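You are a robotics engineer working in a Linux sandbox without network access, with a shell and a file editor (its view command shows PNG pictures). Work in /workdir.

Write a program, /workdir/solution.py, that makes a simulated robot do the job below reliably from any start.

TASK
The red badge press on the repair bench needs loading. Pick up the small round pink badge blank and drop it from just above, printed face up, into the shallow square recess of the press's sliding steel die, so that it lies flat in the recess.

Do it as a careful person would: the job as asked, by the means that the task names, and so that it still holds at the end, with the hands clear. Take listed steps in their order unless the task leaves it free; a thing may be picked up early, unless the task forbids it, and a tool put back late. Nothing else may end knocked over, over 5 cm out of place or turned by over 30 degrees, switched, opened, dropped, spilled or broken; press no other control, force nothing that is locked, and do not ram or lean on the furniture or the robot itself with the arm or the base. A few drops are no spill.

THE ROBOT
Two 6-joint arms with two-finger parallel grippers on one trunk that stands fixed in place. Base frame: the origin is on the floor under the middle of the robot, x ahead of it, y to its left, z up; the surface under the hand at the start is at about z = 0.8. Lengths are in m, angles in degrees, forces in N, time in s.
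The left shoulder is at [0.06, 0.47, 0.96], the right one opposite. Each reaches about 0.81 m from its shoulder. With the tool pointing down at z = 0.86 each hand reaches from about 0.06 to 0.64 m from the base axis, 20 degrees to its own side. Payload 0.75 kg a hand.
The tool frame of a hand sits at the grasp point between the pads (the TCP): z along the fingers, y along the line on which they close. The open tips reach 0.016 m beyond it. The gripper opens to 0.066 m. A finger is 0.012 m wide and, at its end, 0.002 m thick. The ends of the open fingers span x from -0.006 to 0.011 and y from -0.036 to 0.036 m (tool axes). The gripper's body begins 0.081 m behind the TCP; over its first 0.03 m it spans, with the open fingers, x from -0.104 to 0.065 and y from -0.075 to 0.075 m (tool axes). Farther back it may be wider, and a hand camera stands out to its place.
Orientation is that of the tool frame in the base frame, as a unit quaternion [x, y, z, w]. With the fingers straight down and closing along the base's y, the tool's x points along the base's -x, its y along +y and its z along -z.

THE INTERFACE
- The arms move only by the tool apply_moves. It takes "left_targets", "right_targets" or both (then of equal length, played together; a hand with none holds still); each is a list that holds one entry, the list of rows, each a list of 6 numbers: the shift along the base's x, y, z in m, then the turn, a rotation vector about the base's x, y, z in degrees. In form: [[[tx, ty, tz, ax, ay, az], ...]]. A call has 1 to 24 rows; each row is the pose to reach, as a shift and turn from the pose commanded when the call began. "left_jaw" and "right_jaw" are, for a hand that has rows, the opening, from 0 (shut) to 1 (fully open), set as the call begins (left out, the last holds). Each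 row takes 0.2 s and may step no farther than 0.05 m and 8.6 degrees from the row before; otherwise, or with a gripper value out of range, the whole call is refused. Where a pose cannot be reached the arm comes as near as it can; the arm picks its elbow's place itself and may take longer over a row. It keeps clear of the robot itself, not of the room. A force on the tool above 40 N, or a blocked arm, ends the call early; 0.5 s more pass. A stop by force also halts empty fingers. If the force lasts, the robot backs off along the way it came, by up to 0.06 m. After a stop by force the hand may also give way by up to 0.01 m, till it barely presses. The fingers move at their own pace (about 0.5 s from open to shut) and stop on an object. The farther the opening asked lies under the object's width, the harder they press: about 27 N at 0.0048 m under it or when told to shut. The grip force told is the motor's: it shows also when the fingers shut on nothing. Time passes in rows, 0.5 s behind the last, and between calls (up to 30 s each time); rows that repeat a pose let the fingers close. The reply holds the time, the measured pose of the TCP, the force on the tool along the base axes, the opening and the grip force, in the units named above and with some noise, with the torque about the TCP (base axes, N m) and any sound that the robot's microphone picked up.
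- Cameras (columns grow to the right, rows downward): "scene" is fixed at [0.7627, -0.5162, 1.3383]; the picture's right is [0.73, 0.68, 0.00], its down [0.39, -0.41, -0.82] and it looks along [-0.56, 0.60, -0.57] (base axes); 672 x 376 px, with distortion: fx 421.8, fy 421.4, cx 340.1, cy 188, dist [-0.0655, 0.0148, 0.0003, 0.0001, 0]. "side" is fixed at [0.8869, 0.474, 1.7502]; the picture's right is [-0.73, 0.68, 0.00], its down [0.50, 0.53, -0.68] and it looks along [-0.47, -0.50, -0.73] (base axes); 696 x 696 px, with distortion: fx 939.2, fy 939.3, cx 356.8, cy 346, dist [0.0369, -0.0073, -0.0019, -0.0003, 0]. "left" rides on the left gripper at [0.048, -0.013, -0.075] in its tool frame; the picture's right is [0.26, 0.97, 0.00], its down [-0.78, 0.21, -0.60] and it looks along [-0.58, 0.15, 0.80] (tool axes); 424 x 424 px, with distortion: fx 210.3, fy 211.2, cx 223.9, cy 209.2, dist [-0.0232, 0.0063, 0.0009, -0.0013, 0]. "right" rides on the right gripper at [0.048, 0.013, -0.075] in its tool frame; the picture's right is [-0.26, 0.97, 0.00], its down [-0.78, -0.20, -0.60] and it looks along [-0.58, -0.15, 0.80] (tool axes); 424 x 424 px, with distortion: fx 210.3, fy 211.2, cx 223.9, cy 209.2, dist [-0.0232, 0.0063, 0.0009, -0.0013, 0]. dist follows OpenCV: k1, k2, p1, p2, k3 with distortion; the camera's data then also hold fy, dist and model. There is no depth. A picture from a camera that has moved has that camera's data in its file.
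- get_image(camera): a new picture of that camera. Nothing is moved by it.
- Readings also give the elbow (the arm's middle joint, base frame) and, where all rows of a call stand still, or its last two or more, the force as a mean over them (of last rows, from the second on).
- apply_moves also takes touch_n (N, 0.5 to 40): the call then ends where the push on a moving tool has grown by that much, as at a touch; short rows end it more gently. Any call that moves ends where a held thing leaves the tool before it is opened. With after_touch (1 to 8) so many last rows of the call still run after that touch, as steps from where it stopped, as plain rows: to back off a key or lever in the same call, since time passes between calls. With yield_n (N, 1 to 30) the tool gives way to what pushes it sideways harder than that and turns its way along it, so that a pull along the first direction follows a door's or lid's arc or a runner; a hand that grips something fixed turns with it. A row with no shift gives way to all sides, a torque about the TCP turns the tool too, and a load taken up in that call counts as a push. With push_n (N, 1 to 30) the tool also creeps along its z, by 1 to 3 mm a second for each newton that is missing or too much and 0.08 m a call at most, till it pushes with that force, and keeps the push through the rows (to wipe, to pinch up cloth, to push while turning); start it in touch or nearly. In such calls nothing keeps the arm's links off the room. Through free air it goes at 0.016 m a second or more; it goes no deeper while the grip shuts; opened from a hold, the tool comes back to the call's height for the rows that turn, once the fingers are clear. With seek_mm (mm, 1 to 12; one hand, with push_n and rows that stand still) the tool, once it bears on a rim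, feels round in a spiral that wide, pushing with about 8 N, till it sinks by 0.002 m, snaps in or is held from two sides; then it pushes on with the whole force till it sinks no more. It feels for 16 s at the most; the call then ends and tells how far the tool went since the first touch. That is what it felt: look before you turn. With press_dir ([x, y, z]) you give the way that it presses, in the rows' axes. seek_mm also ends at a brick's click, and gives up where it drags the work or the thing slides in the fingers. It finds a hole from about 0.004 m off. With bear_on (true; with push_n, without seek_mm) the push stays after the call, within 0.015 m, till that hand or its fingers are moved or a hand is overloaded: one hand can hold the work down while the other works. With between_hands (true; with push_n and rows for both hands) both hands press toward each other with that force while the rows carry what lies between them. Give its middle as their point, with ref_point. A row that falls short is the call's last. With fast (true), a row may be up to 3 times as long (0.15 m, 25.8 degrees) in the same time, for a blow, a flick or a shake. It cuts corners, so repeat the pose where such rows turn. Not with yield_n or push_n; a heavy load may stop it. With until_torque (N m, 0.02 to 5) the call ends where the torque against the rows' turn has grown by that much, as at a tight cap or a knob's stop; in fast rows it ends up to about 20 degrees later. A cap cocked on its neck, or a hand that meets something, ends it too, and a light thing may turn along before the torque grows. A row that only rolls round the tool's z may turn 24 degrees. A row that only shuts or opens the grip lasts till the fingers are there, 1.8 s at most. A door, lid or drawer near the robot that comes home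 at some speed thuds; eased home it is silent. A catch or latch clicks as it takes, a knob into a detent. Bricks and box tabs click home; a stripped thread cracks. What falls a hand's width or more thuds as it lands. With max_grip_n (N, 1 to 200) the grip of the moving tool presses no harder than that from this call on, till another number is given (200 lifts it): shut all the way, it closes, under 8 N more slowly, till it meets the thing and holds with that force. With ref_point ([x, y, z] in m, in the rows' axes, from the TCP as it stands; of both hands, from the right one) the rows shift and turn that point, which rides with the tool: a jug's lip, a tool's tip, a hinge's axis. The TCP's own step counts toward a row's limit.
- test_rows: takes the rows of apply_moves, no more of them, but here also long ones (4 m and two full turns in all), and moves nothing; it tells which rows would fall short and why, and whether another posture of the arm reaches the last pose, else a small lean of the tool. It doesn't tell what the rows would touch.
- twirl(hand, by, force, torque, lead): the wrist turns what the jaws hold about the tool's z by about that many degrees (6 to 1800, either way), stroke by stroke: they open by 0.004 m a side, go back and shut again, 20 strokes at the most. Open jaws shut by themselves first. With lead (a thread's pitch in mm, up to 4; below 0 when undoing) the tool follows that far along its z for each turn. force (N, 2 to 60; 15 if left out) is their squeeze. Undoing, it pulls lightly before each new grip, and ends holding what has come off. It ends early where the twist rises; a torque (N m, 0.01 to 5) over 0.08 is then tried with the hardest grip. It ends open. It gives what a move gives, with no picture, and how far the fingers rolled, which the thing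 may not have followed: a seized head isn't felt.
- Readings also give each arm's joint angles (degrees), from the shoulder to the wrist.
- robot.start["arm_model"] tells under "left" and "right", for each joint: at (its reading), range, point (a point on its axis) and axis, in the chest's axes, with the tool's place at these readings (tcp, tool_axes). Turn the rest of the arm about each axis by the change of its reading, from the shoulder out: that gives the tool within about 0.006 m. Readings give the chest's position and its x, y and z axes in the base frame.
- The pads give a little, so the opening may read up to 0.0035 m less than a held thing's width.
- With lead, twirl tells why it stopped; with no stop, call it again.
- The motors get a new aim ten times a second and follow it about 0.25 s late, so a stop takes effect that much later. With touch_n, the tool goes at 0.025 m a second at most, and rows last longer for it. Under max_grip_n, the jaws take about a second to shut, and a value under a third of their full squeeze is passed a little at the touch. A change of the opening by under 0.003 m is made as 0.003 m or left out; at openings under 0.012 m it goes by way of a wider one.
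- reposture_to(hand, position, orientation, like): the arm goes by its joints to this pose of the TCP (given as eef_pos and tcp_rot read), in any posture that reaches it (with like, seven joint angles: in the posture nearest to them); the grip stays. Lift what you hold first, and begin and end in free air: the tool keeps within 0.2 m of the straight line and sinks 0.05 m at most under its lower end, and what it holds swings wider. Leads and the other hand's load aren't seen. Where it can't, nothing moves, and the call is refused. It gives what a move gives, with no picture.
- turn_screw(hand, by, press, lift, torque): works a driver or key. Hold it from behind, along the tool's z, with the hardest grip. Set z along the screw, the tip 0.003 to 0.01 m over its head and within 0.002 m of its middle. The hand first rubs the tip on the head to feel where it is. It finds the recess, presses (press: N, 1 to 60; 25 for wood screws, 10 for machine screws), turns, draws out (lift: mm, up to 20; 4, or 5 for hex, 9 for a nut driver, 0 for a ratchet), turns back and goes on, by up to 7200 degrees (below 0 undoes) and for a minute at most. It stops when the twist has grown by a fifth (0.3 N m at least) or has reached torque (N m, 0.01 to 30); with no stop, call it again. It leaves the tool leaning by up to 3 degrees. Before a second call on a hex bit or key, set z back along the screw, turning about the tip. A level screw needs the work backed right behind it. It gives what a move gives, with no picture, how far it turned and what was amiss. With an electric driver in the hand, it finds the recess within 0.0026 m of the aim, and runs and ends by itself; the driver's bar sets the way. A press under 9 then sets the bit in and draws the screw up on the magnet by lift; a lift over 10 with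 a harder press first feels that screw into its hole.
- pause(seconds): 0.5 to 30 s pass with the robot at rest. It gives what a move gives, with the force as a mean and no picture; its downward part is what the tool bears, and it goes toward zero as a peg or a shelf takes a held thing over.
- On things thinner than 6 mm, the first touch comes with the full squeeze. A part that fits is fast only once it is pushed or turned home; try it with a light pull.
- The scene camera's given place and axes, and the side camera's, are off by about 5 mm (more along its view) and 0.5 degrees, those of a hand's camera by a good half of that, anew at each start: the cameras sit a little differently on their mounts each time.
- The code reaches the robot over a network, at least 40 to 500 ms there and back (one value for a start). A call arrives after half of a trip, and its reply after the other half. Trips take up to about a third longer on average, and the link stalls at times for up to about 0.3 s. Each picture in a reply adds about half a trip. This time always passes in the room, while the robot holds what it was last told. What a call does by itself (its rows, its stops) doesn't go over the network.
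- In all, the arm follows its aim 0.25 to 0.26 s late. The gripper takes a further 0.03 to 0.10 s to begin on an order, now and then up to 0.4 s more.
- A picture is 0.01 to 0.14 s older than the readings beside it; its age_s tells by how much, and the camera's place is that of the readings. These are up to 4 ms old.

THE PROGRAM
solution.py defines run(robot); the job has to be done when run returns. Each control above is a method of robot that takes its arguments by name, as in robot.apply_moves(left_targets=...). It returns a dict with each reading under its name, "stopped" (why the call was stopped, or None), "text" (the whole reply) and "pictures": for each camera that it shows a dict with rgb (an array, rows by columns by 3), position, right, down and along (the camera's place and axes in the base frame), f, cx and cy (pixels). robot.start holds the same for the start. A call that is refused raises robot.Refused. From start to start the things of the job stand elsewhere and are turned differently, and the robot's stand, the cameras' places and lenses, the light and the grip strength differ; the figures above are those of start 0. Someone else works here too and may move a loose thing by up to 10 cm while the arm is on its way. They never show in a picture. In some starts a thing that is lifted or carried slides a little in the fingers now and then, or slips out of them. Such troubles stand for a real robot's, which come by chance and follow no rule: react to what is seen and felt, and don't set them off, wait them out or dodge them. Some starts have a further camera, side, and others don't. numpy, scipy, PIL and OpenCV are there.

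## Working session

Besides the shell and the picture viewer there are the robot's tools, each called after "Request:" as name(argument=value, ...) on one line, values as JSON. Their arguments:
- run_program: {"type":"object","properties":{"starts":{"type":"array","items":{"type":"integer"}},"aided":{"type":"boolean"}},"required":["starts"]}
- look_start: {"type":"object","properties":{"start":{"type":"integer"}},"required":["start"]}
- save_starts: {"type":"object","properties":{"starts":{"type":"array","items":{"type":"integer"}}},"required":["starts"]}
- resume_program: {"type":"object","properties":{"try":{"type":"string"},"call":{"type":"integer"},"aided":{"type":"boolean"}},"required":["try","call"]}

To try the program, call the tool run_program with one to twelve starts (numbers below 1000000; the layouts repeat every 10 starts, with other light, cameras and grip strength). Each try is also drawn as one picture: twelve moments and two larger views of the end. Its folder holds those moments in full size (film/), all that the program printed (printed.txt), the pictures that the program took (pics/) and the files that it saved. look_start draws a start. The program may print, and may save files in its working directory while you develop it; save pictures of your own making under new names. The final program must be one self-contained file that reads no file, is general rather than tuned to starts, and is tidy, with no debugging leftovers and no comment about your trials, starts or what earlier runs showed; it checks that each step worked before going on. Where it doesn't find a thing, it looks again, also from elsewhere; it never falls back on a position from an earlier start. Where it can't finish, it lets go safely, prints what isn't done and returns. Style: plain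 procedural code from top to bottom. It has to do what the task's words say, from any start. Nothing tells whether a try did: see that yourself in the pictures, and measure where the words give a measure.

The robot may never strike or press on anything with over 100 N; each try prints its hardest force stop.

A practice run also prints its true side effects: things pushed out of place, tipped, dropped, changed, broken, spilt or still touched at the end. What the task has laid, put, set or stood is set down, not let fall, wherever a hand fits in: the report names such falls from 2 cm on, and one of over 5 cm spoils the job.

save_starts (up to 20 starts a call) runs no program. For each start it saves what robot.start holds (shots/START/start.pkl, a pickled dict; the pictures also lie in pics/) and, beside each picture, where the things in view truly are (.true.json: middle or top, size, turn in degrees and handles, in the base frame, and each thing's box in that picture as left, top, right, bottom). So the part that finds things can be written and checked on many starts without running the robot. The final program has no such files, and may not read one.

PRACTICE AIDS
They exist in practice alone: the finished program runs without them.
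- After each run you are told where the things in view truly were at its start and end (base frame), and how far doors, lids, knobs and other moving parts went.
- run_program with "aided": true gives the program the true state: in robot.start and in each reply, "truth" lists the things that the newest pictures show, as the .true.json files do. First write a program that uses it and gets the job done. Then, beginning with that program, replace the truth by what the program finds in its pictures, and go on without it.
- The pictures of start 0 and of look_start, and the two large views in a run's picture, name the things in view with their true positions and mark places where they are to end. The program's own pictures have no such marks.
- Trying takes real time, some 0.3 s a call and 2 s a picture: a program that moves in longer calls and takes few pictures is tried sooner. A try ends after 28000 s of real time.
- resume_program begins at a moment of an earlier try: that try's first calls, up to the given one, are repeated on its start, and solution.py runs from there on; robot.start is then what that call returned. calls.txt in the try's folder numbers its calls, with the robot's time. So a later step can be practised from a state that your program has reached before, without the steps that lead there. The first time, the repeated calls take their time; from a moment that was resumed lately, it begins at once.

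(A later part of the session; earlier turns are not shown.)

Request:
run_program(starts=[124,125,126,127,128,129,130,131,132,133,134,135])

```text
start 124: the program ran to its end; ended at 117 s after 61 calls; force stops 0; side effects: none; picture: runs/029_start124/film.png
truly, at the start (base frame, m): badge blank middle [0.51, -0.015, 0.802], turned -116.0 degrees; badge press die cup top [0.46, 0.11, 0.837], turned 0.0 degrees; badge press lever middle [0.46, 0.189, 1.139], turned to -0.0 degrees (shut 0.0, open 55.0); badge press ram middle [0.46, 0.225, 0.9], slid to 0.0 (shut 0.0, open 0.029); badge press middle [0.46, 0.19, 0.895], turned 0.0 degrees; badge press die middle [0.46, 0.105, 0.829], slid to 0.0 (shut 0.0, open 0.115); field recorder battery lid middle [0.613, -0.79, 0.836], turned to -0.0 degrees (shut 0.0, open 110.0); cassette middle [0.62, -0.61, 0.804], turned -98.0 degrees; solder reel middle [0.61, 0.23, 0.813], turned -90.0 degrees; field recorder middle [0.682, -0.79, 0.816], turned -90.0 degrees; flat batteries tray middle [0.61, 0.095, 0.808], turned -90.0 degrees; field recorder power button middle [0.712, -0.76, 0.835], slid to -0.0 (shut 0.0, open 0.002); field recorder rec button middle [0.712, -0.79, 0.835], slid to -0.0 (shut 0.0, open 0.002); field recorder play button middle [0.712, -0.82, 0.835], slid to -0.0 (shut 0.0, open 0.002); pedal board middle [0.63, 0.37, 0.81], turned -95.0 degrees; cassette middle [0.73, -0.6, 0.804], turned -84.0 degrees
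truly, at the end (base frame, m): badge blank middle [0.459, 0.11, 0.839], turned -46.0 degrees; badge press die cup top [0.46, 0.11, 0.837], turned 0.0 degrees; badge press ram middle [0.46, 0.225, 0.9], slid to 0.0 (shut 0.0, open 0.029); badge press middle [0.46, 0.19, 0.895], turned 0.0 degrees; badge press die middle [0.46, 0.105, 0.829], slid to 0.0 (shut 0.0, open 0.115); badge press lever middle [0.46, 0.189, 1.139], turned to -0.0 degrees (shut 0.0, open 55.0); solder reel middle [0.61, 0.23, 0.813], turned -90.0 degrees; flat batteries tray middle [0.61, 0.095, 0.808], turned -90.0 degrees; pedal board middle [0.63, 0.37, 0.81], turned -95.0 degrees; yellow patch cable middle [0.651, -0.26, 0.804]; grey patch cable middle [0.651, -0.41, 0.804]; battery tester test button middle [0.62, -0.084, 0.829], slid to -0.0 (shut 0.0, open 0.002)
truly, parts that move: badge press lever turns from 0 (shut) to 55 (open) degrees: -0 at the start, -0 to -0 on the way, -0 at the end; badge press ram slides from 0 (shut) to 29 (open) mm: 0 at the start, 0 to 0 on the way, 0 at the end; badge press die slides from 0 (shut) to 115 (open) mm: 0 at the start, 0 to 0 on the way, 0 at the end; field recorder battery lid turns from 0 (shut) to 110 (open) degrees: -0 at the start, -0 to -0 on the way, -0 at the end; field recorder power button slides from 0 (shut) to 2 (open) mm: -0 at the start, -0 to -0 on the way, -0 at the end; field recorder rec button slides from 0 (shut) to 2 (open) mm: -0 at the start, -0 to -0 on the way, -0 at the end; field recorder play button slides from 0 (shut) to 2 (open) mm: -0 at the start, -0 to -0 on the way, -0 at the end; battery tester test button slides from 0 (shut) to 2 (open) mm: -0 at the start, -0 to -0 on the way, -0 at the end
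The blank lies flat in the die's recess, printed face up.

start 125: the program ran to its end; ended at 124 s after 64 calls; force stops 0; side effects: none; picture: runs/029_start125/film.png
truly, at the start (base frame, m): badge blank middle [0.307, -0.093, 0.802], turned 93.0 degrees; badge press die cup top [0.41, 0.11, 0.837], turned 0.0 degrees; badge press ram middle [0.41, 0.225, 0.9], slid to 0.0 (shut 0.0, open 0.029); badge press lever middle [0.41, 0.189, 1.139], turned to -0.0 degrees (shut 0.0, open 55.0); badge press middle [0.41, 0.19, 0.895], turned 0.0 degrees; badge press die middle [0.41, 0.106, 0.829], slid to 0.0 (shut 0.0, open 0.115); battery tester bay spring middle [0.545, -0.046, 0.827], slid to -0.0 (shut 0.0, open 0.003); battery tester test button middle [0.57, -0.084, 0.829], slid to -0.0 (shut 0.0, open 0.002); flat batteries tray middle [0.56, 0.095, 0.808], turned -90.0 degrees; solder reel middle [0.56, 0.23, 0.813], turned -90.0 degrees; battery tester middle [0.585, -0.065, 0.816], turned -90.0 degrees; yellow patch cable middle [0.601, -0.26, 0.804]; pedal board middle [0.58, 0.37, 0.81], turned -95.0 degrees; brass tip cleaner middle [0.67, 0.21, 0.815], turned -90.0 degrees; battery middle [0.69, 0.101, 0.811], turned -90.0 degrees; battery middle [0.69, 0.067, 0.811], turned -90.0 degrees
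truly, at the end (base frame, m): badge blank middle [0.41, 0.11, 0.839], turned 158.0 degrees; badge press die cup top [0.41, 0.11, 0.837], turned 0.0 degrees; badge press ram middle [0.41, 0.225, 0.9], slid to 0.0 (shut 0.0, open 0.029); badge press middle [0.41, 0.19, 0.895], turned 0.0 degrees; badge press die middle [0.41, 0.106, 0.829], slid to 0.0 (shut 0.0, open 0.115); badge press lever middle [0.41, 0.189, 1.139], turned to -0.0 degrees (shut 0.0, open 55.0); solder reel middle [0.56, 0.23, 0.813], turned -90.0 degrees; yellow patch cable middle [0.601, -0.26, 0.804]; grey patch cable middle [0.601, -0.41, 0.804]; flat batteries tray middle [0.56, 0.095, 0.808], turned -90.0 degrees; battery tester test button middle [0.57, -0.084, 0.829], slid to -0.0 (shut 0.0, open 0.002); battery tester bay spring middle [0.545, -0.046, 0.827], slid to -0.0 (shut 0.0, open 0.003); pedal board middle [0.58, 0.37, 0.81], turned -95.0 degrees; battery tester middle [0.585, -0.065, 0.816], turned -90.0 degrees
truly, parts that move: badge press ram slides from 0 (shut) to 29 (open) mm: 0 at the start, 0 to 0 on the way, 0 at the end; badge press lever turns from 0 (shut) to 55 (open) degrees: -0 at the start, -0 to -0 on the way, -0 at the end; badge press die slides from 0 (shut) to 115 (open) mm: 0 at the start, 0 to 0 on the way, 0 at the end; battery tester bay spring slides from 0 (shut) to 3 (open) mm: -0 at the start, -0 to -0 on the way, -0 at the end; battery tester test button slides from 0 (shut) to 2 (open) mm: -0 at the start, -0 to -0 on the way, -0 at the end
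Trying again: the blank is not where it was seen.
The blank lies flat in the die's recess, printed face up.

start 126: the program ran to its end; ended at 104 s after 62 calls; force stops 0; side effects: none; picture: runs/029_start126/film.png
truly, at the start (base frame, m): badge blank middle [0.371, -0.101, 0.802], turned -2.0 degrees; badge press die cup top [0.41, 0.11, 0.837], turned 0.0 degrees; badge press ram middle [0.41, 0.225, 0.9], slid to 0.0 (shut 0.0, open 0.029); badge press lever middle [0.41, 0.189, 1.139], turned to -0.0 degrees (shut 0.0, open 55.0); badge press die middle [0.41, 0.105, 0.829], slid to 0.0 (shut 0.0, open 0.115); badge press middle [0.41, 0.19, 0.895], turned 0.0 degrees; flat batteries tray middle [0.56, 0.095, 0.808], turned -90.0 degrees; solder reel middle [0.56, 0.23, 0.813], turned -90.0 degrees; battery tester bay spring middle [0.545, -0.046, 0.827], slid to -0.0 (shut 0.0, open 0.003); battery tester test button middle [0.57, -0.084, 0.829], slid to -0.0 (shut 0.0, open 0.002); battery tester middle [0.585, -0.065, 0.816], turned -90.0 degrees; yellow patch cable middle [0.601, -0.26, 0.804]; brass tip cleaner middle [0.67, 0.21, 0.815], turned -90.0 degrees; pedal board middle [0.58, 0.37, 0.81], turned -95.0 degrees; battery middle [0.69, 0.101, 0.811], turned -90.0 degrees; battery middle [0.69, 0.067, 0.811], turned -90.0 degrees
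truly, at the end (base frame, m): badge blank middle [0.41, 0.11, 0.839], turned 65.0 degrees; badge press die cup top [0.41, 0.11, 0.837], turned 0.0 degrees; badge press ram middle [0.41, 0.225, 0.9], slid to 0.0 (shut 0.0, open 0.029); badge press middle [0.41, 0.19, 0.895], turned 0.0 degrees; badge press die middle [0.41, 0.105, 0.829], slid to 0.0 (shut 0.0, open 0.115); badge press lever middle [0.41, 0.189, 1.139], turned to -0.0 degrees (shut 0.0, open 55.0); solder reel middle [0.56, 0.23, 0.813], turned -90.0 degrees; yellow patch cable middle [0.601, -0.26, 0.804]; grey patch cable middle [0.601, -0.41, 0.804]; flat batteries tray middle [0.56, 0.095, 0.808], turned -90.0 degrees; battery tester test button middle [0.57, -0.084, 0.829], slid to -0.0 (shut 0.0, open 0.002); battery tester bay spring middle [0.545, -0.046, 0.827], slid to -0.0 (shut 0.0, open 0.003); pedal board middle [0.58, 0.37, 0.81], turned -95.0 degrees; battery tester middle [0.585, -0.065, 0.816], turned -90.0 degrees
truly, parts that move: badge press ram slides from 0 (shut) to 29 (open) mm: 0 at the start, 0 to 0 on the way, 0 at the end; badge press lever turns from 0 (shut) to 55 (open) degrees: -0 at the start, -0 to -0 on the way, -0 at the end; badge press die slides from 0 (shut) to 115 (open) mm: 0 at the start, 0 to 0 on the way, 0 at the end; battery tester bay spring slides from 0 (shut) to 3 (open) mm: -0 at the start, -0 to -0 on the way, -0 at the end; battery tester test button slides from 0 (shut) to 2 (open) mm: -0 at the start, -0 to -0 on the way, -0 at the end
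The blank lies flat in the die's recess, printed face up.

start 127: the program ran to its end; ended at 126 s after 68 calls; force stops 0; side effects: none; picture: runs/029_start127/film.png
truly, at the start (base frame, m): badge blank middle [0.394, 0.029, 0.802], turned 73.0 degrees; badge press die cup top [0.41, 0.16, 0.837], turned 0.0 degrees; badge press lever middle [0.41, 0.239, 1.139], turned to -0.0 degrees (shut 0.0, open 55.0); badge press ram middle [0.41, 0.275, 0.9], slid to 0.0 (shut 0.0, open 0.029); badge press die middle [0.41, 0.155, 0.829], slid to 0.0 (shut 0.0, open 0.115); badge press middle [0.41, 0.24, 0.895], turned 0.0 degrees; battery tester bay spring middle [0.545, 0.004, 0.827], slid to -0.0 (shut 0.0, open 0.003); battery tester test button middle [0.57, -0.034, 0.829], slid to -0.0 (shut 0.0, open 0.002); battery tester middle [0.585, -0.015, 0.816], turned -90.0 degrees; yellow patch cable middle [0.601, -0.21, 0.804]; flat batteries tray middle [0.56, 0.145, 0.808], turned -90.0 degrees; solder reel middle [0.56, 0.28, 0.813], turned -90.0 degrees; battery middle [0.69, 0.049, 0.811], turned -90.0 degrees; felt bench block middle [0.715, -0.005, 0.812], turned -90.0 degrees; battery middle [0.69, 0.083, 0.811], turned -90.0 degrees; grey patch cable middle [0.601, -0.36, 0.804]
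truly, at the end (base frame, m): badge blank middle [0.41, 0.16, 0.839], turned 97.0 degrees; badge press die cup top [0.41, 0.16, 0.837], turned 0.0 degrees; badge press ram middle [0.41, 0.275, 0.9], slid to 0.0 (shut 0.0, open 0.029); badge press middle [0.41, 0.24, 0.895], turned 0.0 degrees; badge press die middle [0.41, 0.155, 0.829], slid to 0.0 (shut 0.0, open 0.115); badge press lever middle [0.41, 0.239, 1.139], turned to -0.0 degrees (shut 0.0, open 55.0); solder reel middle [0.56, 0.28, 0.813], turned -90.0 degrees; grey patch cable middle [0.601, -0.36, 0.804]; flat batteries tray middle [0.56, 0.145, 0.808], turned -90.0 degrees; yellow patch cable middle [0.601, -0.21, 0.804]; pedal board middle [0.58, 0.42, 0.81], turned -95.0 degrees; cassette middle [0.57, -0.56, 0.804], turned -98.0 degrees; battery tester bay spring middle [0.545, 0.004, 0.827], slid to -0.0 (shut 0.0, open 0.003); battery tester test button middle [0.57, -0.034, 0.829], slid to -0.0 (shut 0.0, open 0.002)
truly, parts that move: badge press lever turns from 0 (shut) to 55 (open) degrees: -0 at the start, -0 to -0 on the way, -0 at the end; badge press ram slides from 0 (shut) to 29 (open) mm: 0 at the start, 0 to 0 on the way, 0 at the end; badge press die slides from 0 (shut) to 115 (open) mm: 0 at the start, 0 to 0 on the way, 0 at the end; battery tester bay spring slides from 0 (shut) to 3 (open) mm: -0 at the start, -0 to -0 on the way, -0 at the end; battery tester test button slides from 0 (shut) to 2 (open) mm: -0 at the start, -0 to -0 on the way, -0 at the end
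Trying again: the blank is not where it was seen.
The blank lies flat in the die's recess, printed face up.

start 128: the program ran to its end; ended at 103 s after 63 calls; force stops 0; side effects: none; picture: runs/029_start128/film.png
truly, at the start (base frame, m): badge blank middle [0.407, -0.06, 0.802], turned -91.0 degrees; badge press die cup top [0.41, 0.16, 0.837], turned 0.0 degrees; badge press lever middle [0.41, 0.239, 1.139], turned to -0.0 degrees (shut 0.0, open 55.0); badge press ram middle [0.41, 0.275, 0.9], slid to 0.0 (shut 0.0, open 0.029); battery tester bay spring middle [0.545, 0.004, 0.827], slid to -0.0 (shut 0.0, open 0.003); battery tester test button middle [0.57, -0.034, 0.829], slid to -0.0 (shut 0.0, open 0.002); badge press die middle [0.41, 0.155, 0.829], slid to 0.0 (shut 0.0, open 0.115); badge press middle [0.41, 0.24, 0.895], turned 0.0 degrees; battery tester middle [0.585, -0.015, 0.816], turned -90.0 degrees; yellow patch cable middle [0.601, -0.21, 0.804]; flat batteries tray middle [0.56, 0.145, 0.808], turned -90.0 degrees; grey patch cable middle [0.601, -0.36, 0.804]; battery middle [0.69, 0.049, 0.811], turned -90.0 degrees; felt bench block middle [0.715, -0.005, 0.812], turned -90.0 degrees; solder reel middle [0.56, 0.28, 0.813], turned -90.0 degrees; battery middle [0.69, 0.083, 0.811], turned -90.0 degrees
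truly, at the end (base frame, m): badge blank middle [0.41, 0.161, 0.839], turned -27.0 degrees; badge press die cup top [0.41, 0.16, 0.837], turned 0.0 degrees; badge press ram middle [0.41, 0.275, 0.9], slid to 0.0 (shut 0.0, open 0.029); badge press middle [0.41, 0.24, 0.895], turned 0.0 degrees; badge press die middle [0.41, 0.155, 0.829], slid to 0.0 (shut 0.0, open 0.115); badge press lever middle [0.41, 0.239, 1.139], turned to -0.0 degrees (shut 0.0, open 55.0); solder reel middle [0.56, 0.28, 0.813], turned -90.0 degrees; grey patch cable middle [0.601, -0.36, 0.804]; yellow patch cable middle [0.601, -0.21, 0.804]; flat batteries tray middle [0.56, 0.145, 0.808], turned -90.0 degrees; pedal board middle [0.58, 0.42, 0.81], turned -95.0 degrees; cassette middle [0.57, -0.56, 0.804], turned -98.0 degrees; battery tester bay spring middle [0.545, 0.004, 0.827], slid to -0.0 (shut 0.0, open 0.003); battery tester test button middle [0.57, -0.034, 0.829], slid to -0.0 (shut 0.0, open 0.002)
truly, parts that move: badge press lever turns from 0 (shut) to 55 (open) degrees: -0 at the start, -0 to -0 on the way, -0 at the end; badge press ram slides from 0 (shut) to 29 (open) mm: 0 at the start, 0 to 0 on the way, 0 at the end; battery tester bay spring slides from 0 (shut) to 3 (open) mm: -0 at the start, -0 to -0 on the way, -0 at the end; battery tester test button slides from 0 (shut) to 2 (open) mm: -0 at the start, -0 to -0 on the way, -0 at the end; badge press die slides from 0 (shut) to 115 (open) mm: 0 at the start, 0 to 0 on the way, 0 at the end
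The blank lies flat in the die's recess, printed face up.

start 129: the program ran to its end; ended at 121 s after 70 calls; force stops 0; side effects: none; picture: runs/029_start129/film.png
truly, at the start (base frame, m): badge blank middle [0.503, -0.177, 0.802], turned -148.0 degrees; badge press die cup top [0.46, 0.06, 0.837], turned 0.0 degrees; badge press ram middle [0.46, 0.175, 0.9], slid to 0.0 (shut 0.0, open 0.029); badge press lever middle [0.46, 0.139, 1.139], turned to -0.0 degrees (shut 0.0, open 55.0); badge press middle [0.46, 0.14, 0.895], turned 0.0 degrees; badge press die middle [0.46, 0.055, 0.829], slid to 0.0 (shut 0.0, open 0.115); solder reel middle [0.61, 0.18, 0.813], turned -90.0 degrees; flat batteries tray middle [0.61, 0.045, 0.808], turned -90.0 degrees; battery tester bay spring middle [0.595, -0.096, 0.827], slid to -0.0 (shut 0.0, open 0.003); battery tester test button middle [0.62, -0.134, 0.829], slid to -0.0 (shut 0.0, open 0.002); battery tester middle [0.635, -0.115, 0.816], turned -90.0 degrees; yellow patch cable middle [0.651, -0.31, 0.804]; pedal board middle [0.63, 0.32, 0.81], turned -95.0 degrees; brass tip cleaner middle [0.72, 0.16, 0.815], turned -90.0 degrees; battery middle [0.74, 0.051, 0.811], turned -90.0 degrees
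truly, at the end (base frame, m): badge blank middle [0.459, 0.06, 0.839], turned -75.0 degrees; badge press die cup top [0.46, 0.06, 0.837], turned 0.0 degrees; badge press ram middle [0.46, 0.175, 0.9], slid to 0.0 (shut 0.0, open 0.029); badge press middle [0.46, 0.14, 0.895], turned 0.0 degrees; badge press die middle [0.46, 0.055, 0.829], slid to 0.0 (shut 0.0, open 0.115); badge press lever middle [0.46, 0.139, 1.139], turned to -0.0 degrees (shut 0.0, open 55.0); solder reel middle [0.61, 0.18, 0.813], turned -90.0 degrees; flat batteries tray middle [0.61, 0.045, 0.808], turned -90.0 degrees; pedal board middle [0.63, 0.32, 0.81], turned -95.0 degrees; yellow patch cable middle [0.651, -0.31, 0.804]; battery tester bay spring middle [0.595, -0.096, 0.827], slid to -0.0 (shut 0.0, open 0.003); battery tester test button middle [0.62, -0.134, 0.829], slid to -0.0 (shut 0.0, open 0.002); grey patch cable middle [0.651, -0.46, 0.804]
truly, parts that move: badge press ram slides from 0 (shut) to 29 (open) mm: 0 at the start, 0 to 0 on the way, 0 at the end; badge press lever turns from 0 (shut) to 55 (open) degrees: -0 at the start, -0 to -0 on the way, -0 at the end; badge press die slides from 0 (shut) to 115 (open) mm: 0 at the start, 0 to 0 on the way, 0 at the end; battery tester bay spring slides from 0 (shut) to 3 (open) mm: -0 at the start, -0 to -0 on the way, -0 at the end; battery tester test button slides from 0 (shut) to 2 (open) mm: -0 at the start, -0 to -0 on the way, -0 at the end
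Trying again: the blank is not where it was seen.
The blank lies flat in the die's recess, printed face up.

start 130: the program ran to its end; ended at 121 s after 67 calls; force stops 0; side effects: none; picture: runs/029_start130/film.png
truly, at the start (base frame, m): badge blank middle [0.47, -0.202, 0.802], turned 85.0 degrees; badge press die cup top [0.41, 0.11, 0.837], turned 0.0 degrees; badge press lever middle [0.41, 0.189, 1.139], turned to -0.0 degrees (shut 0.0, open 55.0); badge press ram middle [0.41, 0.225, 0.9], slid to 0.0 (shut 0.0, open 0.029); badge press die middle [0.41, 0.105, 0.829], slid to 0.0 (shut 0.0, open 0.115); badge press middle [0.41, 0.19, 0.895], turned 0.0 degrees; battery tester bay spring middle [0.545, -0.046, 0.827], slid to -0.0 (shut 0.0, open 0.003); battery tester test button middle [0.57, -0.084, 0.829], slid to -0.0 (shut 0.0, open 0.002); battery tester middle [0.585, -0.065, 0.816], turned -90.0 degrees; flat batteries tray middle [0.56, 0.095, 0.808], turned -90.0 degrees; yellow patch cable middle [0.601, -0.26, 0.804]; solder reel middle [0.56, 0.23, 0.813], turned -90.0 degrees
truly, at the end (base frame, m): badge blank middle [0.41, 0.11, 0.839], turned 168.0 degrees; badge press die cup top [0.41, 0.11, 0.837], turned 0.0 degrees; badge press ram middle [0.41, 0.225, 0.9], slid to 0.0 (shut 0.0, open 0.029); badge press middle [0.41, 0.19, 0.895], turned 0.0 degrees; badge press die middle [0.41, 0.105, 0.829], slid to 0.0 (shut 0.0, open 0.115); badge press lever middle [0.41, 0.189, 1.139], turned to -0.0 degrees (shut 0.0, open 55.0); solder reel middle [0.56, 0.23, 0.813], turned -90.0 degrees; yellow patch cable middle [0.601, -0.26, 0.804]; grey patch cable middle [0.601, -0.41, 0.804]; flat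 batteries tray middle [0.56, 0.095, 0.808], turned -90.0 degrees; pedal board middle [0.58, 0.37, 0.81], turned -95.0 degrees; battery tester test button middle [0.57, -0.084, 0.829], slid to -0.0 (shut 0.0, open 0.002); battery tester bay spring middle [0.545, -0.046, 0.827], slid to -0.0 (shut 0.0, open 0.003); battery tester middle [0.585, -0.065, 0.816], turned -90.0 degrees
truly, parts that move: badge press lever turns from 0 (shut) to 55 (open) degrees: -0 at the start, -0 to -0 on the way, -0 at the end; badge press ram slides from 0 (shut) to 29 (open) mm: 0 at the start, 0 to 0 on the way, 0 at the end; badge press die slides from 0 (shut) to 115 (open) mm: 0 at the start, 0 to 0 on the way, 0 at the end; battery tester bay spring slides from 0 (shut) to 3 (open) mm: -0 at the start, -0 to -0 on the way, -0 at the end; battery tester test button slides from 0 (shut) to 2 (open) mm: -0 at the start, -0 to -0 on the way, -0 at the end
The blank lies flat in the die's recess, printed face up.

start 131: the program ran to its end; ended at 96 s after 59 calls; force stops 0; side effects: none; picture: runs/029_start131/film.png
truly, at the start (base frame, m): badge blank middle [0.352, -0.094, 0.802], turned -146.0 degrees; badge press die cup top [0.41, 0.11, 0.837], turned 0.0 degrees; badge press lever middle [0.41, 0.189, 1.139], turned to -0.0 degrees (shut 0.0, open 55.0); badge press ram middle [0.41, 0.225, 0.9], slid to 0.0 (shut 0.0, open 0.029); badge press middle [0.41, 0.19, 0.895], turned 0.0 degrees; badge press die middle [0.41, 0.105, 0.829], slid to 0.0 (shut 0.0, open 0.115); battery tester bay spring middle [0.545, -0.046, 0.827], slid to -0.0 (shut 0.0, open 0.003); battery tester test button middle [0.57, -0.084, 0.829], slid to -0.0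 (shut 0.0, open 0.002); battery tester middle [0.585, -0.065, 0.816], turned -90.0 degrees; yellow patch cable middle [0.601, -0.26, 0.804]; solder reel middle [0.56, 0.23, 0.813], turned -90.0 degrees; flat batteries tray middle [0.56, 0.095, 0.808], turned -90.0 degrees; grey patch cable middle [0.601, -0.41, 0.804]
truly, at the end (base frame, m): badge blank middle [0.41, 0.11, 0.839], turned -71.0 degrees; badge press die cup top [0.41, 0.11, 0.837], turned 0.0 degrees; badge press ram middle [0.41, 0.225, 0.9], slid to 0.0 (shut 0.0, open 0.029); badge press middle [0.41, 0.19, 0.895], turned 0.0 degrees; badge press die middle [0.41, 0.105, 0.829], slid to 0.0 (shut 0.0, open 0.115); badge press lever middle [0.41, 0.189, 1.139], turned to -0.0 degrees (shut 0.0, open 55.0); solder reel middle [0.56, 0.23, 0.813], turned -90.0 degrees; yellow patch cable middle [0.601, -0.26, 0.804]; grey patch cable middle [0.601, -0.41, 0.804]; flat batteries tray middle [0.56, 0.095, 0.808], turned -90.0 degrees; pedal board middle [0.58, 0.37, 0.81], turned -95.0 degrees; battery tester test button middle [0.57, -0.084, 0.829], slid to -0.0 (shut 0.0, open 0.002); battery tester bay spring middle [0.545, -0.046, 0.827], slid to -0.0 (shut 0.0, open 0.003); battery tester middle [0.585, -0.065, 0.816], turned -90.0 degrees
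truly, parts that move: badge press lever turns from 0 (shut) to 55 (open) degrees: -0 at the start, -0 to -0 on the way, -0 at the end; badge press ram slides from 0 (shut) to 29 (open) mm: 0 at the start, 0 to 0 on the way, 0 at the end; badge press die slides from 0 (shut) to 115 (open) mm: 0 at the start, 0 to 0 on the way, 0 at the end; battery tester bay spring slides from 0 (shut) to 3 (open) mm: -0 at the start, -0 to -0 on the way, -0 at the end; battery tester test button slides from 0 (shut) to 2 (open) mm: -0 at the start, -0 to -0 on the way, -0 at the end
The blank lies flat in the die's recess, printed face up.

start 132: the program ran to its end; ended at 99 s after 58 calls; force stops 0; side effects: none; picture: runs/029_start132/film.png
truly, at the start (base frame, m): badge blank middle [0.489, -0.161, 0.802], turned -28.0 degrees; badge press die cup top [0.41, 0.11, 0.837], turned 0.0 degrees; badge press lever middle [0.41, 0.189, 1.139], turned to -0.0 degrees (shut 0.0, open 55.0); badge press ram middle [0.41, 0.225, 0.9], slid to 0.0 (shut 0.0, open 0.029); badge press die middle [0.41, 0.105, 0.829], slid to 0.0 (shut 0.0, open 0.115); badge press middle [0.41, 0.19, 0.895], turned 0.0 degrees; battery tester bay spring middle [0.545, -0.046, 0.827], slid to -0.0 (shut 0.0, open 0.003); flat batteries tray middle [0.56, 0.095, 0.808], turned -90.0 degrees; battery tester test button middle [0.57, -0.084, 0.829], slid to -0.0 (shut 0.0, open 0.002); solder reel middle [0.56, 0.23, 0.813], turned -90.0 degrees; battery tester middle [0.585, -0.065, 0.816], turned -90.0 degrees; yellow patch cable middle [0.601, -0.26, 0.804]
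truly, at the end (base frame, m): badge blank middle [0.41, 0.11, 0.839], turned 51.0 degrees; badge press die cup top [0.41, 0.11, 0.837], turned 0.0 degrees; badge press ram middle [0.41, 0.225, 0.9], slid to 0.0 (shut 0.0, open 0.029); badge press middle [0.41, 0.19, 0.895], turned 0.0 degrees; badge press die middle [0.41, 0.105, 0.829], slid to 0.0 (shut 0.0, open 0.115); badge press lever middle [0.41, 0.189, 1.139], turned to -0.0 degrees (shut 0.0, open 55.0); solder reel middle [0.56, 0.23, 0.813], turned -90.0 degrees; yellow patch cable middle [0.601, -0.26, 0.804]; grey patch cable middle [0.601, -0.41, 0.804]; flat batteries tray middle [0.56, 0.095, 0.808], turned -90.0 degrees; battery tester test button middle [0.57, -0.084, 0.829], slid to -0.0 (shut 0.0, open 0.002); battery tester bay spring middle [0.545, -0.046, 0.827], slid to -0.0 (shut 0.0, open 0.003); pedal board middle [0.58, 0.37, 0.81], turned -95.0 degrees; battery tester middle [0.585, -0.065, 0.816], turned -90.0 degrees
truly, parts that move: badge press lever turns from 0 (shut) to 55 (open) degrees: -0 at the start, -0 to -0 on the way, -0 at the end; badge press ram slides from 0 (shut) to 29 (open) mm: 0 at the start, 0 to 0 on the way, 0 at the end; badge press die slides from 0 (shut) to 115 (open) mm: 0 at the start, 0 to 0 on the way, 0 at the end; battery tester bay spring slides from 0 (shut) to 3 (open) mm: -0 at the start, -0 to -0 on the way, -0 at the end; battery tester test button slides from 0 (shut) to 2 (open) mm: -0 at the start, -0 to -0 on the way, -0 at the end
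The blank lies flat in the die's recess, printed face up.

start 133: the program ran to its end; ended at 105 s after 58 calls; force stops 0; side effects: none; picture: runs/029_start133/film.png
truly, at the start (base frame, m): badge blank middle [0.419, -0.006, 0.802], turned 175.0 degrees; badge press die cup top [0.41, 0.11, 0.837], turned 0.0 degrees; badge press lever middle [0.41, 0.189, 1.139], turned to -0.0 degrees (shut 0.0, open 55.0); badge press ram middle [0.41, 0.225, 0.9], slid to 0.0 (shut 0.0, open 0.029); badge press middle [0.41, 0.19, 0.895], turned 0.0 degrees; badge press die middle [0.41, 0.105, 0.829], slid to 0.0 (shut 0.0, open 0.115); battery tester bay spring middle [0.545, -0.046, 0.827], slid to -0.0 (shut 0.0, open 0.003); battery tester test button middle [0.57, -0.084, 0.829], slid to -0.0 (shut 0.0, open 0.002); battery tester middle [0.585, -0.065, 0.816], turned -90.0 degrees; solder reel middle [0.56, 0.23, 0.813], turned -90.0 degrees; flat batteries tray middle [0.56, 0.095, 0.808], turned -90.0 degrees; yellow patch cable middle [0.601, -0.26, 0.804]; pedal board middle [0.58, 0.37, 0.81], turned -95.0 degrees; brass tip cleaner middle [0.67, 0.21, 0.815], turned -90.0 degrees; battery middle [0.69, -0.001, 0.811], turned -90.0 degrees; battery middle [0.69, 0.033, 0.811], turned -90.0 degrees
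truly, at the end (base frame, m): badge blank middle [0.41, 0.11, 0.839], turned -155.0 degrees; badge press die cup top [0.41, 0.11, 0.837], turned 0.0 degrees; badge press ram middle [0.41, 0.225, 0.9], slid to 0.0 (shut 0.0, open 0.029); badge press middle [0.41, 0.19, 0.895], turned 0.0 degrees; badge press die middle [0.41, 0.105, 0.829], slid to 0.0 (shut 0.0, open 0.115); badge press lever middle [0.41, 0.189, 1.139], turned to -0.0 degrees (shut 0.0, open 55.0); solder reel middle [0.56, 0.23, 0.813], turned -90.0 degrees; yellow patch cable middle [0.601, -0.26, 0.804]; grey patch cable middle [0.601, -0.41, 0.804]; flat batteries tray middle [0.56, 0.095, 0.808], turned -90.0 degrees; pedal board middle [0.58, 0.37, 0.81], turned -95.0 degrees; battery tester test button middle [0.57, -0.084, 0.829], slid to -0.0 (shut 0.0, open 0.002); battery tester bay spring middle [0.545, -0.046, 0.827], slid to -0.0 (shut 0.0, open 0.003); battery tester middle [0.585, -0.065, 0.816], turned -90.0 degrees
truly, parts that move: badge press lever turns from 0 (shut) to 55 (open) degrees: -0 at the start, -0 to -0 on the way, -0 at the end; badge press ram slides from 0 (shut) to 29 (open) mm: 0 at the start, 0 to 0 on the way, 0 at the end; badge press die slides from 0 (shut) to 115 (open) mm: 0 at the start, 0 to 0 on the way, 0 at the end; battery tester bay spring slides from 0 (shut) to 3 (open) mm: -0 at the start, -0 to -0 on the way, -0 at the end; battery tester test button slides from 0 (shut) to 2 (open) mm: -0 at the start, -0 to -0 on the way, -0 at the end
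The blank lies flat in the die's recess, printed face up.

start 134: the program ran to its end; ended at 107 s after 69 calls; force stops 0; side effects: none; picture: runs/029_start134/film.png
truly, at the start (base frame, m): badge blank middle [0.51, -0.015, 0.802], turned -116.0 degrees; badge press die cup top [0.46, 0.11, 0.837], turned 0.0 degrees; badge press lever middle [0.46, 0.189, 1.139], turned to -0.0 degrees (shut 0.0, open 55.0); badge press ram middle [0.46, 0.225, 0.9], slid to 0.0 (shut 0.0, open 0.029); field recorder battery lid middle [0.613, -0.79, 0.836], turned to -0.0 degrees (shut 0.0, open 110.0); badge press die middle [0.46, 0.105, 0.829], slid to 0.0 (shut 0.0, open 0.115); badge press middle [0.46, 0.19, 0.895], turned 0.0 degrees; cassette middle [0.62, -0.61, 0.804], turned -98.0 degrees; field recorder middle [0.682, -0.79, 0.816], turned -90.0 degrees; field recorder power button middle [0.712, -0.76, 0.835], slid to -0.0 (shut 0.0, open 0.002); field recorder rec button middle [0.712, -0.79, 0.835], slid to -0.0 (shut 0.0, open 0.002); field recorder play button middle [0.712, -0.82, 0.835], slid to -0.0 (shut 0.0, open 0.002); cassette middle [0.73, -0.6, 0.804], turned -84.0 degrees; flat batteries tray middle [0.61, 0.095, 0.808], turned -90.0 degrees
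truly, at the end (base frame, m): badge blank middle [0.46, 0.11, 0.839], turned -54.0 degrees; badge press die cup top [0.46, 0.11, 0.837], turned 0.0 degrees; badge press ram middle [0.46, 0.225, 0.9], slid to 0.0 (shut 0.0, open 0.029); badge press middle [0.46, 0.19, 0.895], turned 0.0 degrees; badge press die middle [0.46, 0.105, 0.829], slid to 0.0 (shut 0.0, open 0.115); badge press lever middle [0.46, 0.189, 1.139], turned to -0.0 degrees (shut 0.0, open 55.0); solder reel middle [0.61, 0.23, 0.813], turned -90.0 degrees; flat batteries tray middle [0.61, 0.095, 0.808], turned -90.0 degrees; pedal board middle [0.63, 0.37, 0.81], turned -95.0 degrees; yellow patch cable middle [0.651, -0.26, 0.804]; grey patch cable middle [0.651, -0.41, 0.804]; battery tester test button middle [0.62, -0.084, 0.829], slid to -0.0 (shut 0.0, open 0.002)
truly, parts that move: badge press lever turns from 0 (shut) to 55 (open) degrees: -0 at the start, -0 to -0 on the way, -0 at the end; badge press ram slides from 0 (shut) to 29 (open) mm: 0 at the start, 0 to 0 on the way, 0 at the end; field recorder battery lid turns from 0 (shut) to 110 (open) degrees: -0 at the start, -0 to -0 on the way, -0 at the end; badge press die slides from 0 (shut) to 115 (open) mm: 0 at the start, 0 to 0 on the way, 0 at the end; field recorder power button slides from 0 (shut) to 2 (open) mm: -0 at the start, -0 to -0 on the way, -0 at the end; field recorder rec button slides from 0 (shut) to 2 (open) mm: -0 at the start, -0 to -0 on the way, -0 at the end; field recorder play button slides from 0 (shut) to 2 (open) mm: -0 at the start, -0 to -0 on the way, -0 at the end; battery tester test button slides from 0 (shut) to 2 (open) mm: -0 at the start, -0 to -0 on the way, -0 at the end
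The blank lies flat in the die's recess, printed face up.

start 135: the program ran to its end; ended at 70 s after 44 calls; force stops 0; side effects: none; picture: runs/029_start135/film.png
truly, at the start (base frame, m): badge blank middle [0.307, -0.093, 0.802], turned 93.0 degrees; badge press die cup top [0.41, 0.11, 0.837], turned 0.0 degrees; badge press lever middle [0.41, 0.189, 1.139], turned to -0.0 degrees (shut 0.0, open 55.0); badge press ram middle [0.41, 0.225, 0.9], slid to 0.0 (shut 0.0, open 0.029); badge press die middle [0.41, 0.105, 0.829], slid to 0.0 (shut 0.0, open 0.115); badge press middle [0.41, 0.19, 0.895], turned 0.0 degrees; battery tester test button middle [0.57, -0.084, 0.829], slid to -0.0 (shut 0.0, open 0.002); battery tester middle [0.585, -0.065, 0.816], turned -90.0 degrees; flat batteries tray middle [0.56, 0.095, 0.808], turned -90.0 degrees; yellow patch cable middle [0.601, -0.26, 0.804]; solder reel middle [0.56, 0.23, 0.813], turned -90.0 degrees; battery middle [0.69, -0.001, 0.811], turned -90.0 degrees; battery middle [0.69, 0.033, 0.811], turned -90.0 degrees; felt bench block middle [0.715, -0.055, 0.812], turned -90.0 degrees; battery tray middle [0.69, 0.05, 0.807], turned -90.0 degrees; battery middle [0.69, 0.067, 0.811], turned -90.0 degrees
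truly, at the end (base frame, m): badge blank middle [0.41, 0.111, 0.839], turned 131.0 degrees; badge press die cup top [0.41, 0.11, 0.837], turned 0.0 degrees; badge press ram middle [0.41, 0.225, 0.9], slid to 0.0 (shut 0.0, open 0.029); badge press middle [0.41, 0.19, 0.895], turned 0.0 degrees; badge press die middle [0.41, 0.105, 0.829], slid to 0.0 (shut 0.0, open 0.115); badge press lever middle [0.41, 0.189, 1.139], turned to -0.0 degrees (shut 0.0, open 55.0); solder reel middle [0.56, 0.23, 0.813], turned -90.0 degrees; yellow patch cable middle [0.601, -0.26, 0.804]; grey patch cable middle [0.601, -0.41, 0.804]; flat batteries tray middle [0.56, 0.095, 0.808], turned -90.0 degrees; battery tester test button middle [0.57, -0.084, 0.829], slid to -0.0 (shut 0.0, open 0.002); pedal board middle [0.58, 0.37, 0.81], turned -95.0 degrees; battery tester middle [0.585, -0.065, 0.816], turned -90.0 degrees
truly, parts that move: badge press lever turns from 0 (shut) to 55 (open) degrees: -0 at the start, -0 to -0 on the way, -0 at the end; badge press ram slides from 0 (shut) to 29 (open) mm: 0 at the start, 0 to 0 on the way, 0 at the end; badge press die slides from 0 (shut) to 115 (open) mm: 0 at the start, 0 to 0 on the way, 0 at the end; battery tester test button slides from 0 (shut) to 2 (open) mm: -0 at the start, -0 to -0 on the way, -0 at the end; battery tester bay spring slides from 0 (shut) to 3 (open) mm: -0 at the start, -0 to -0 on the way, -0 at the end
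The blank lies flat in the die's recess, printed face up.
```

```bash
cd /workdir; cat > last.py <<'E'
import glob,sys,cv2,numpy as np
T=[]
for d in sorted(glob.glob('runs/%s_start*'%sys.argv[1])):
    f=sorted(glob.glob(d+'/pics/*left*.png'))[-1]
    im=cv2.imread(f)[110:290,130:330]; im=cv2.resize(im,None,fx=1.5,fy=1.5,interpolation=cv2.INTER_CUBIC)
    cv2.putText(im,d.split('start')[-1],(4,18),0,0.6,(0,255,255),2); T.append(im)
while len(T)%4: T.append(T[0]*0)
cv2.imwrite('m_last.png',np.vstack([np.hstack(T[i:i+4]) for i in range(0,len(T),4)]))
E
python last.py 029
```

```text
(no output)
```

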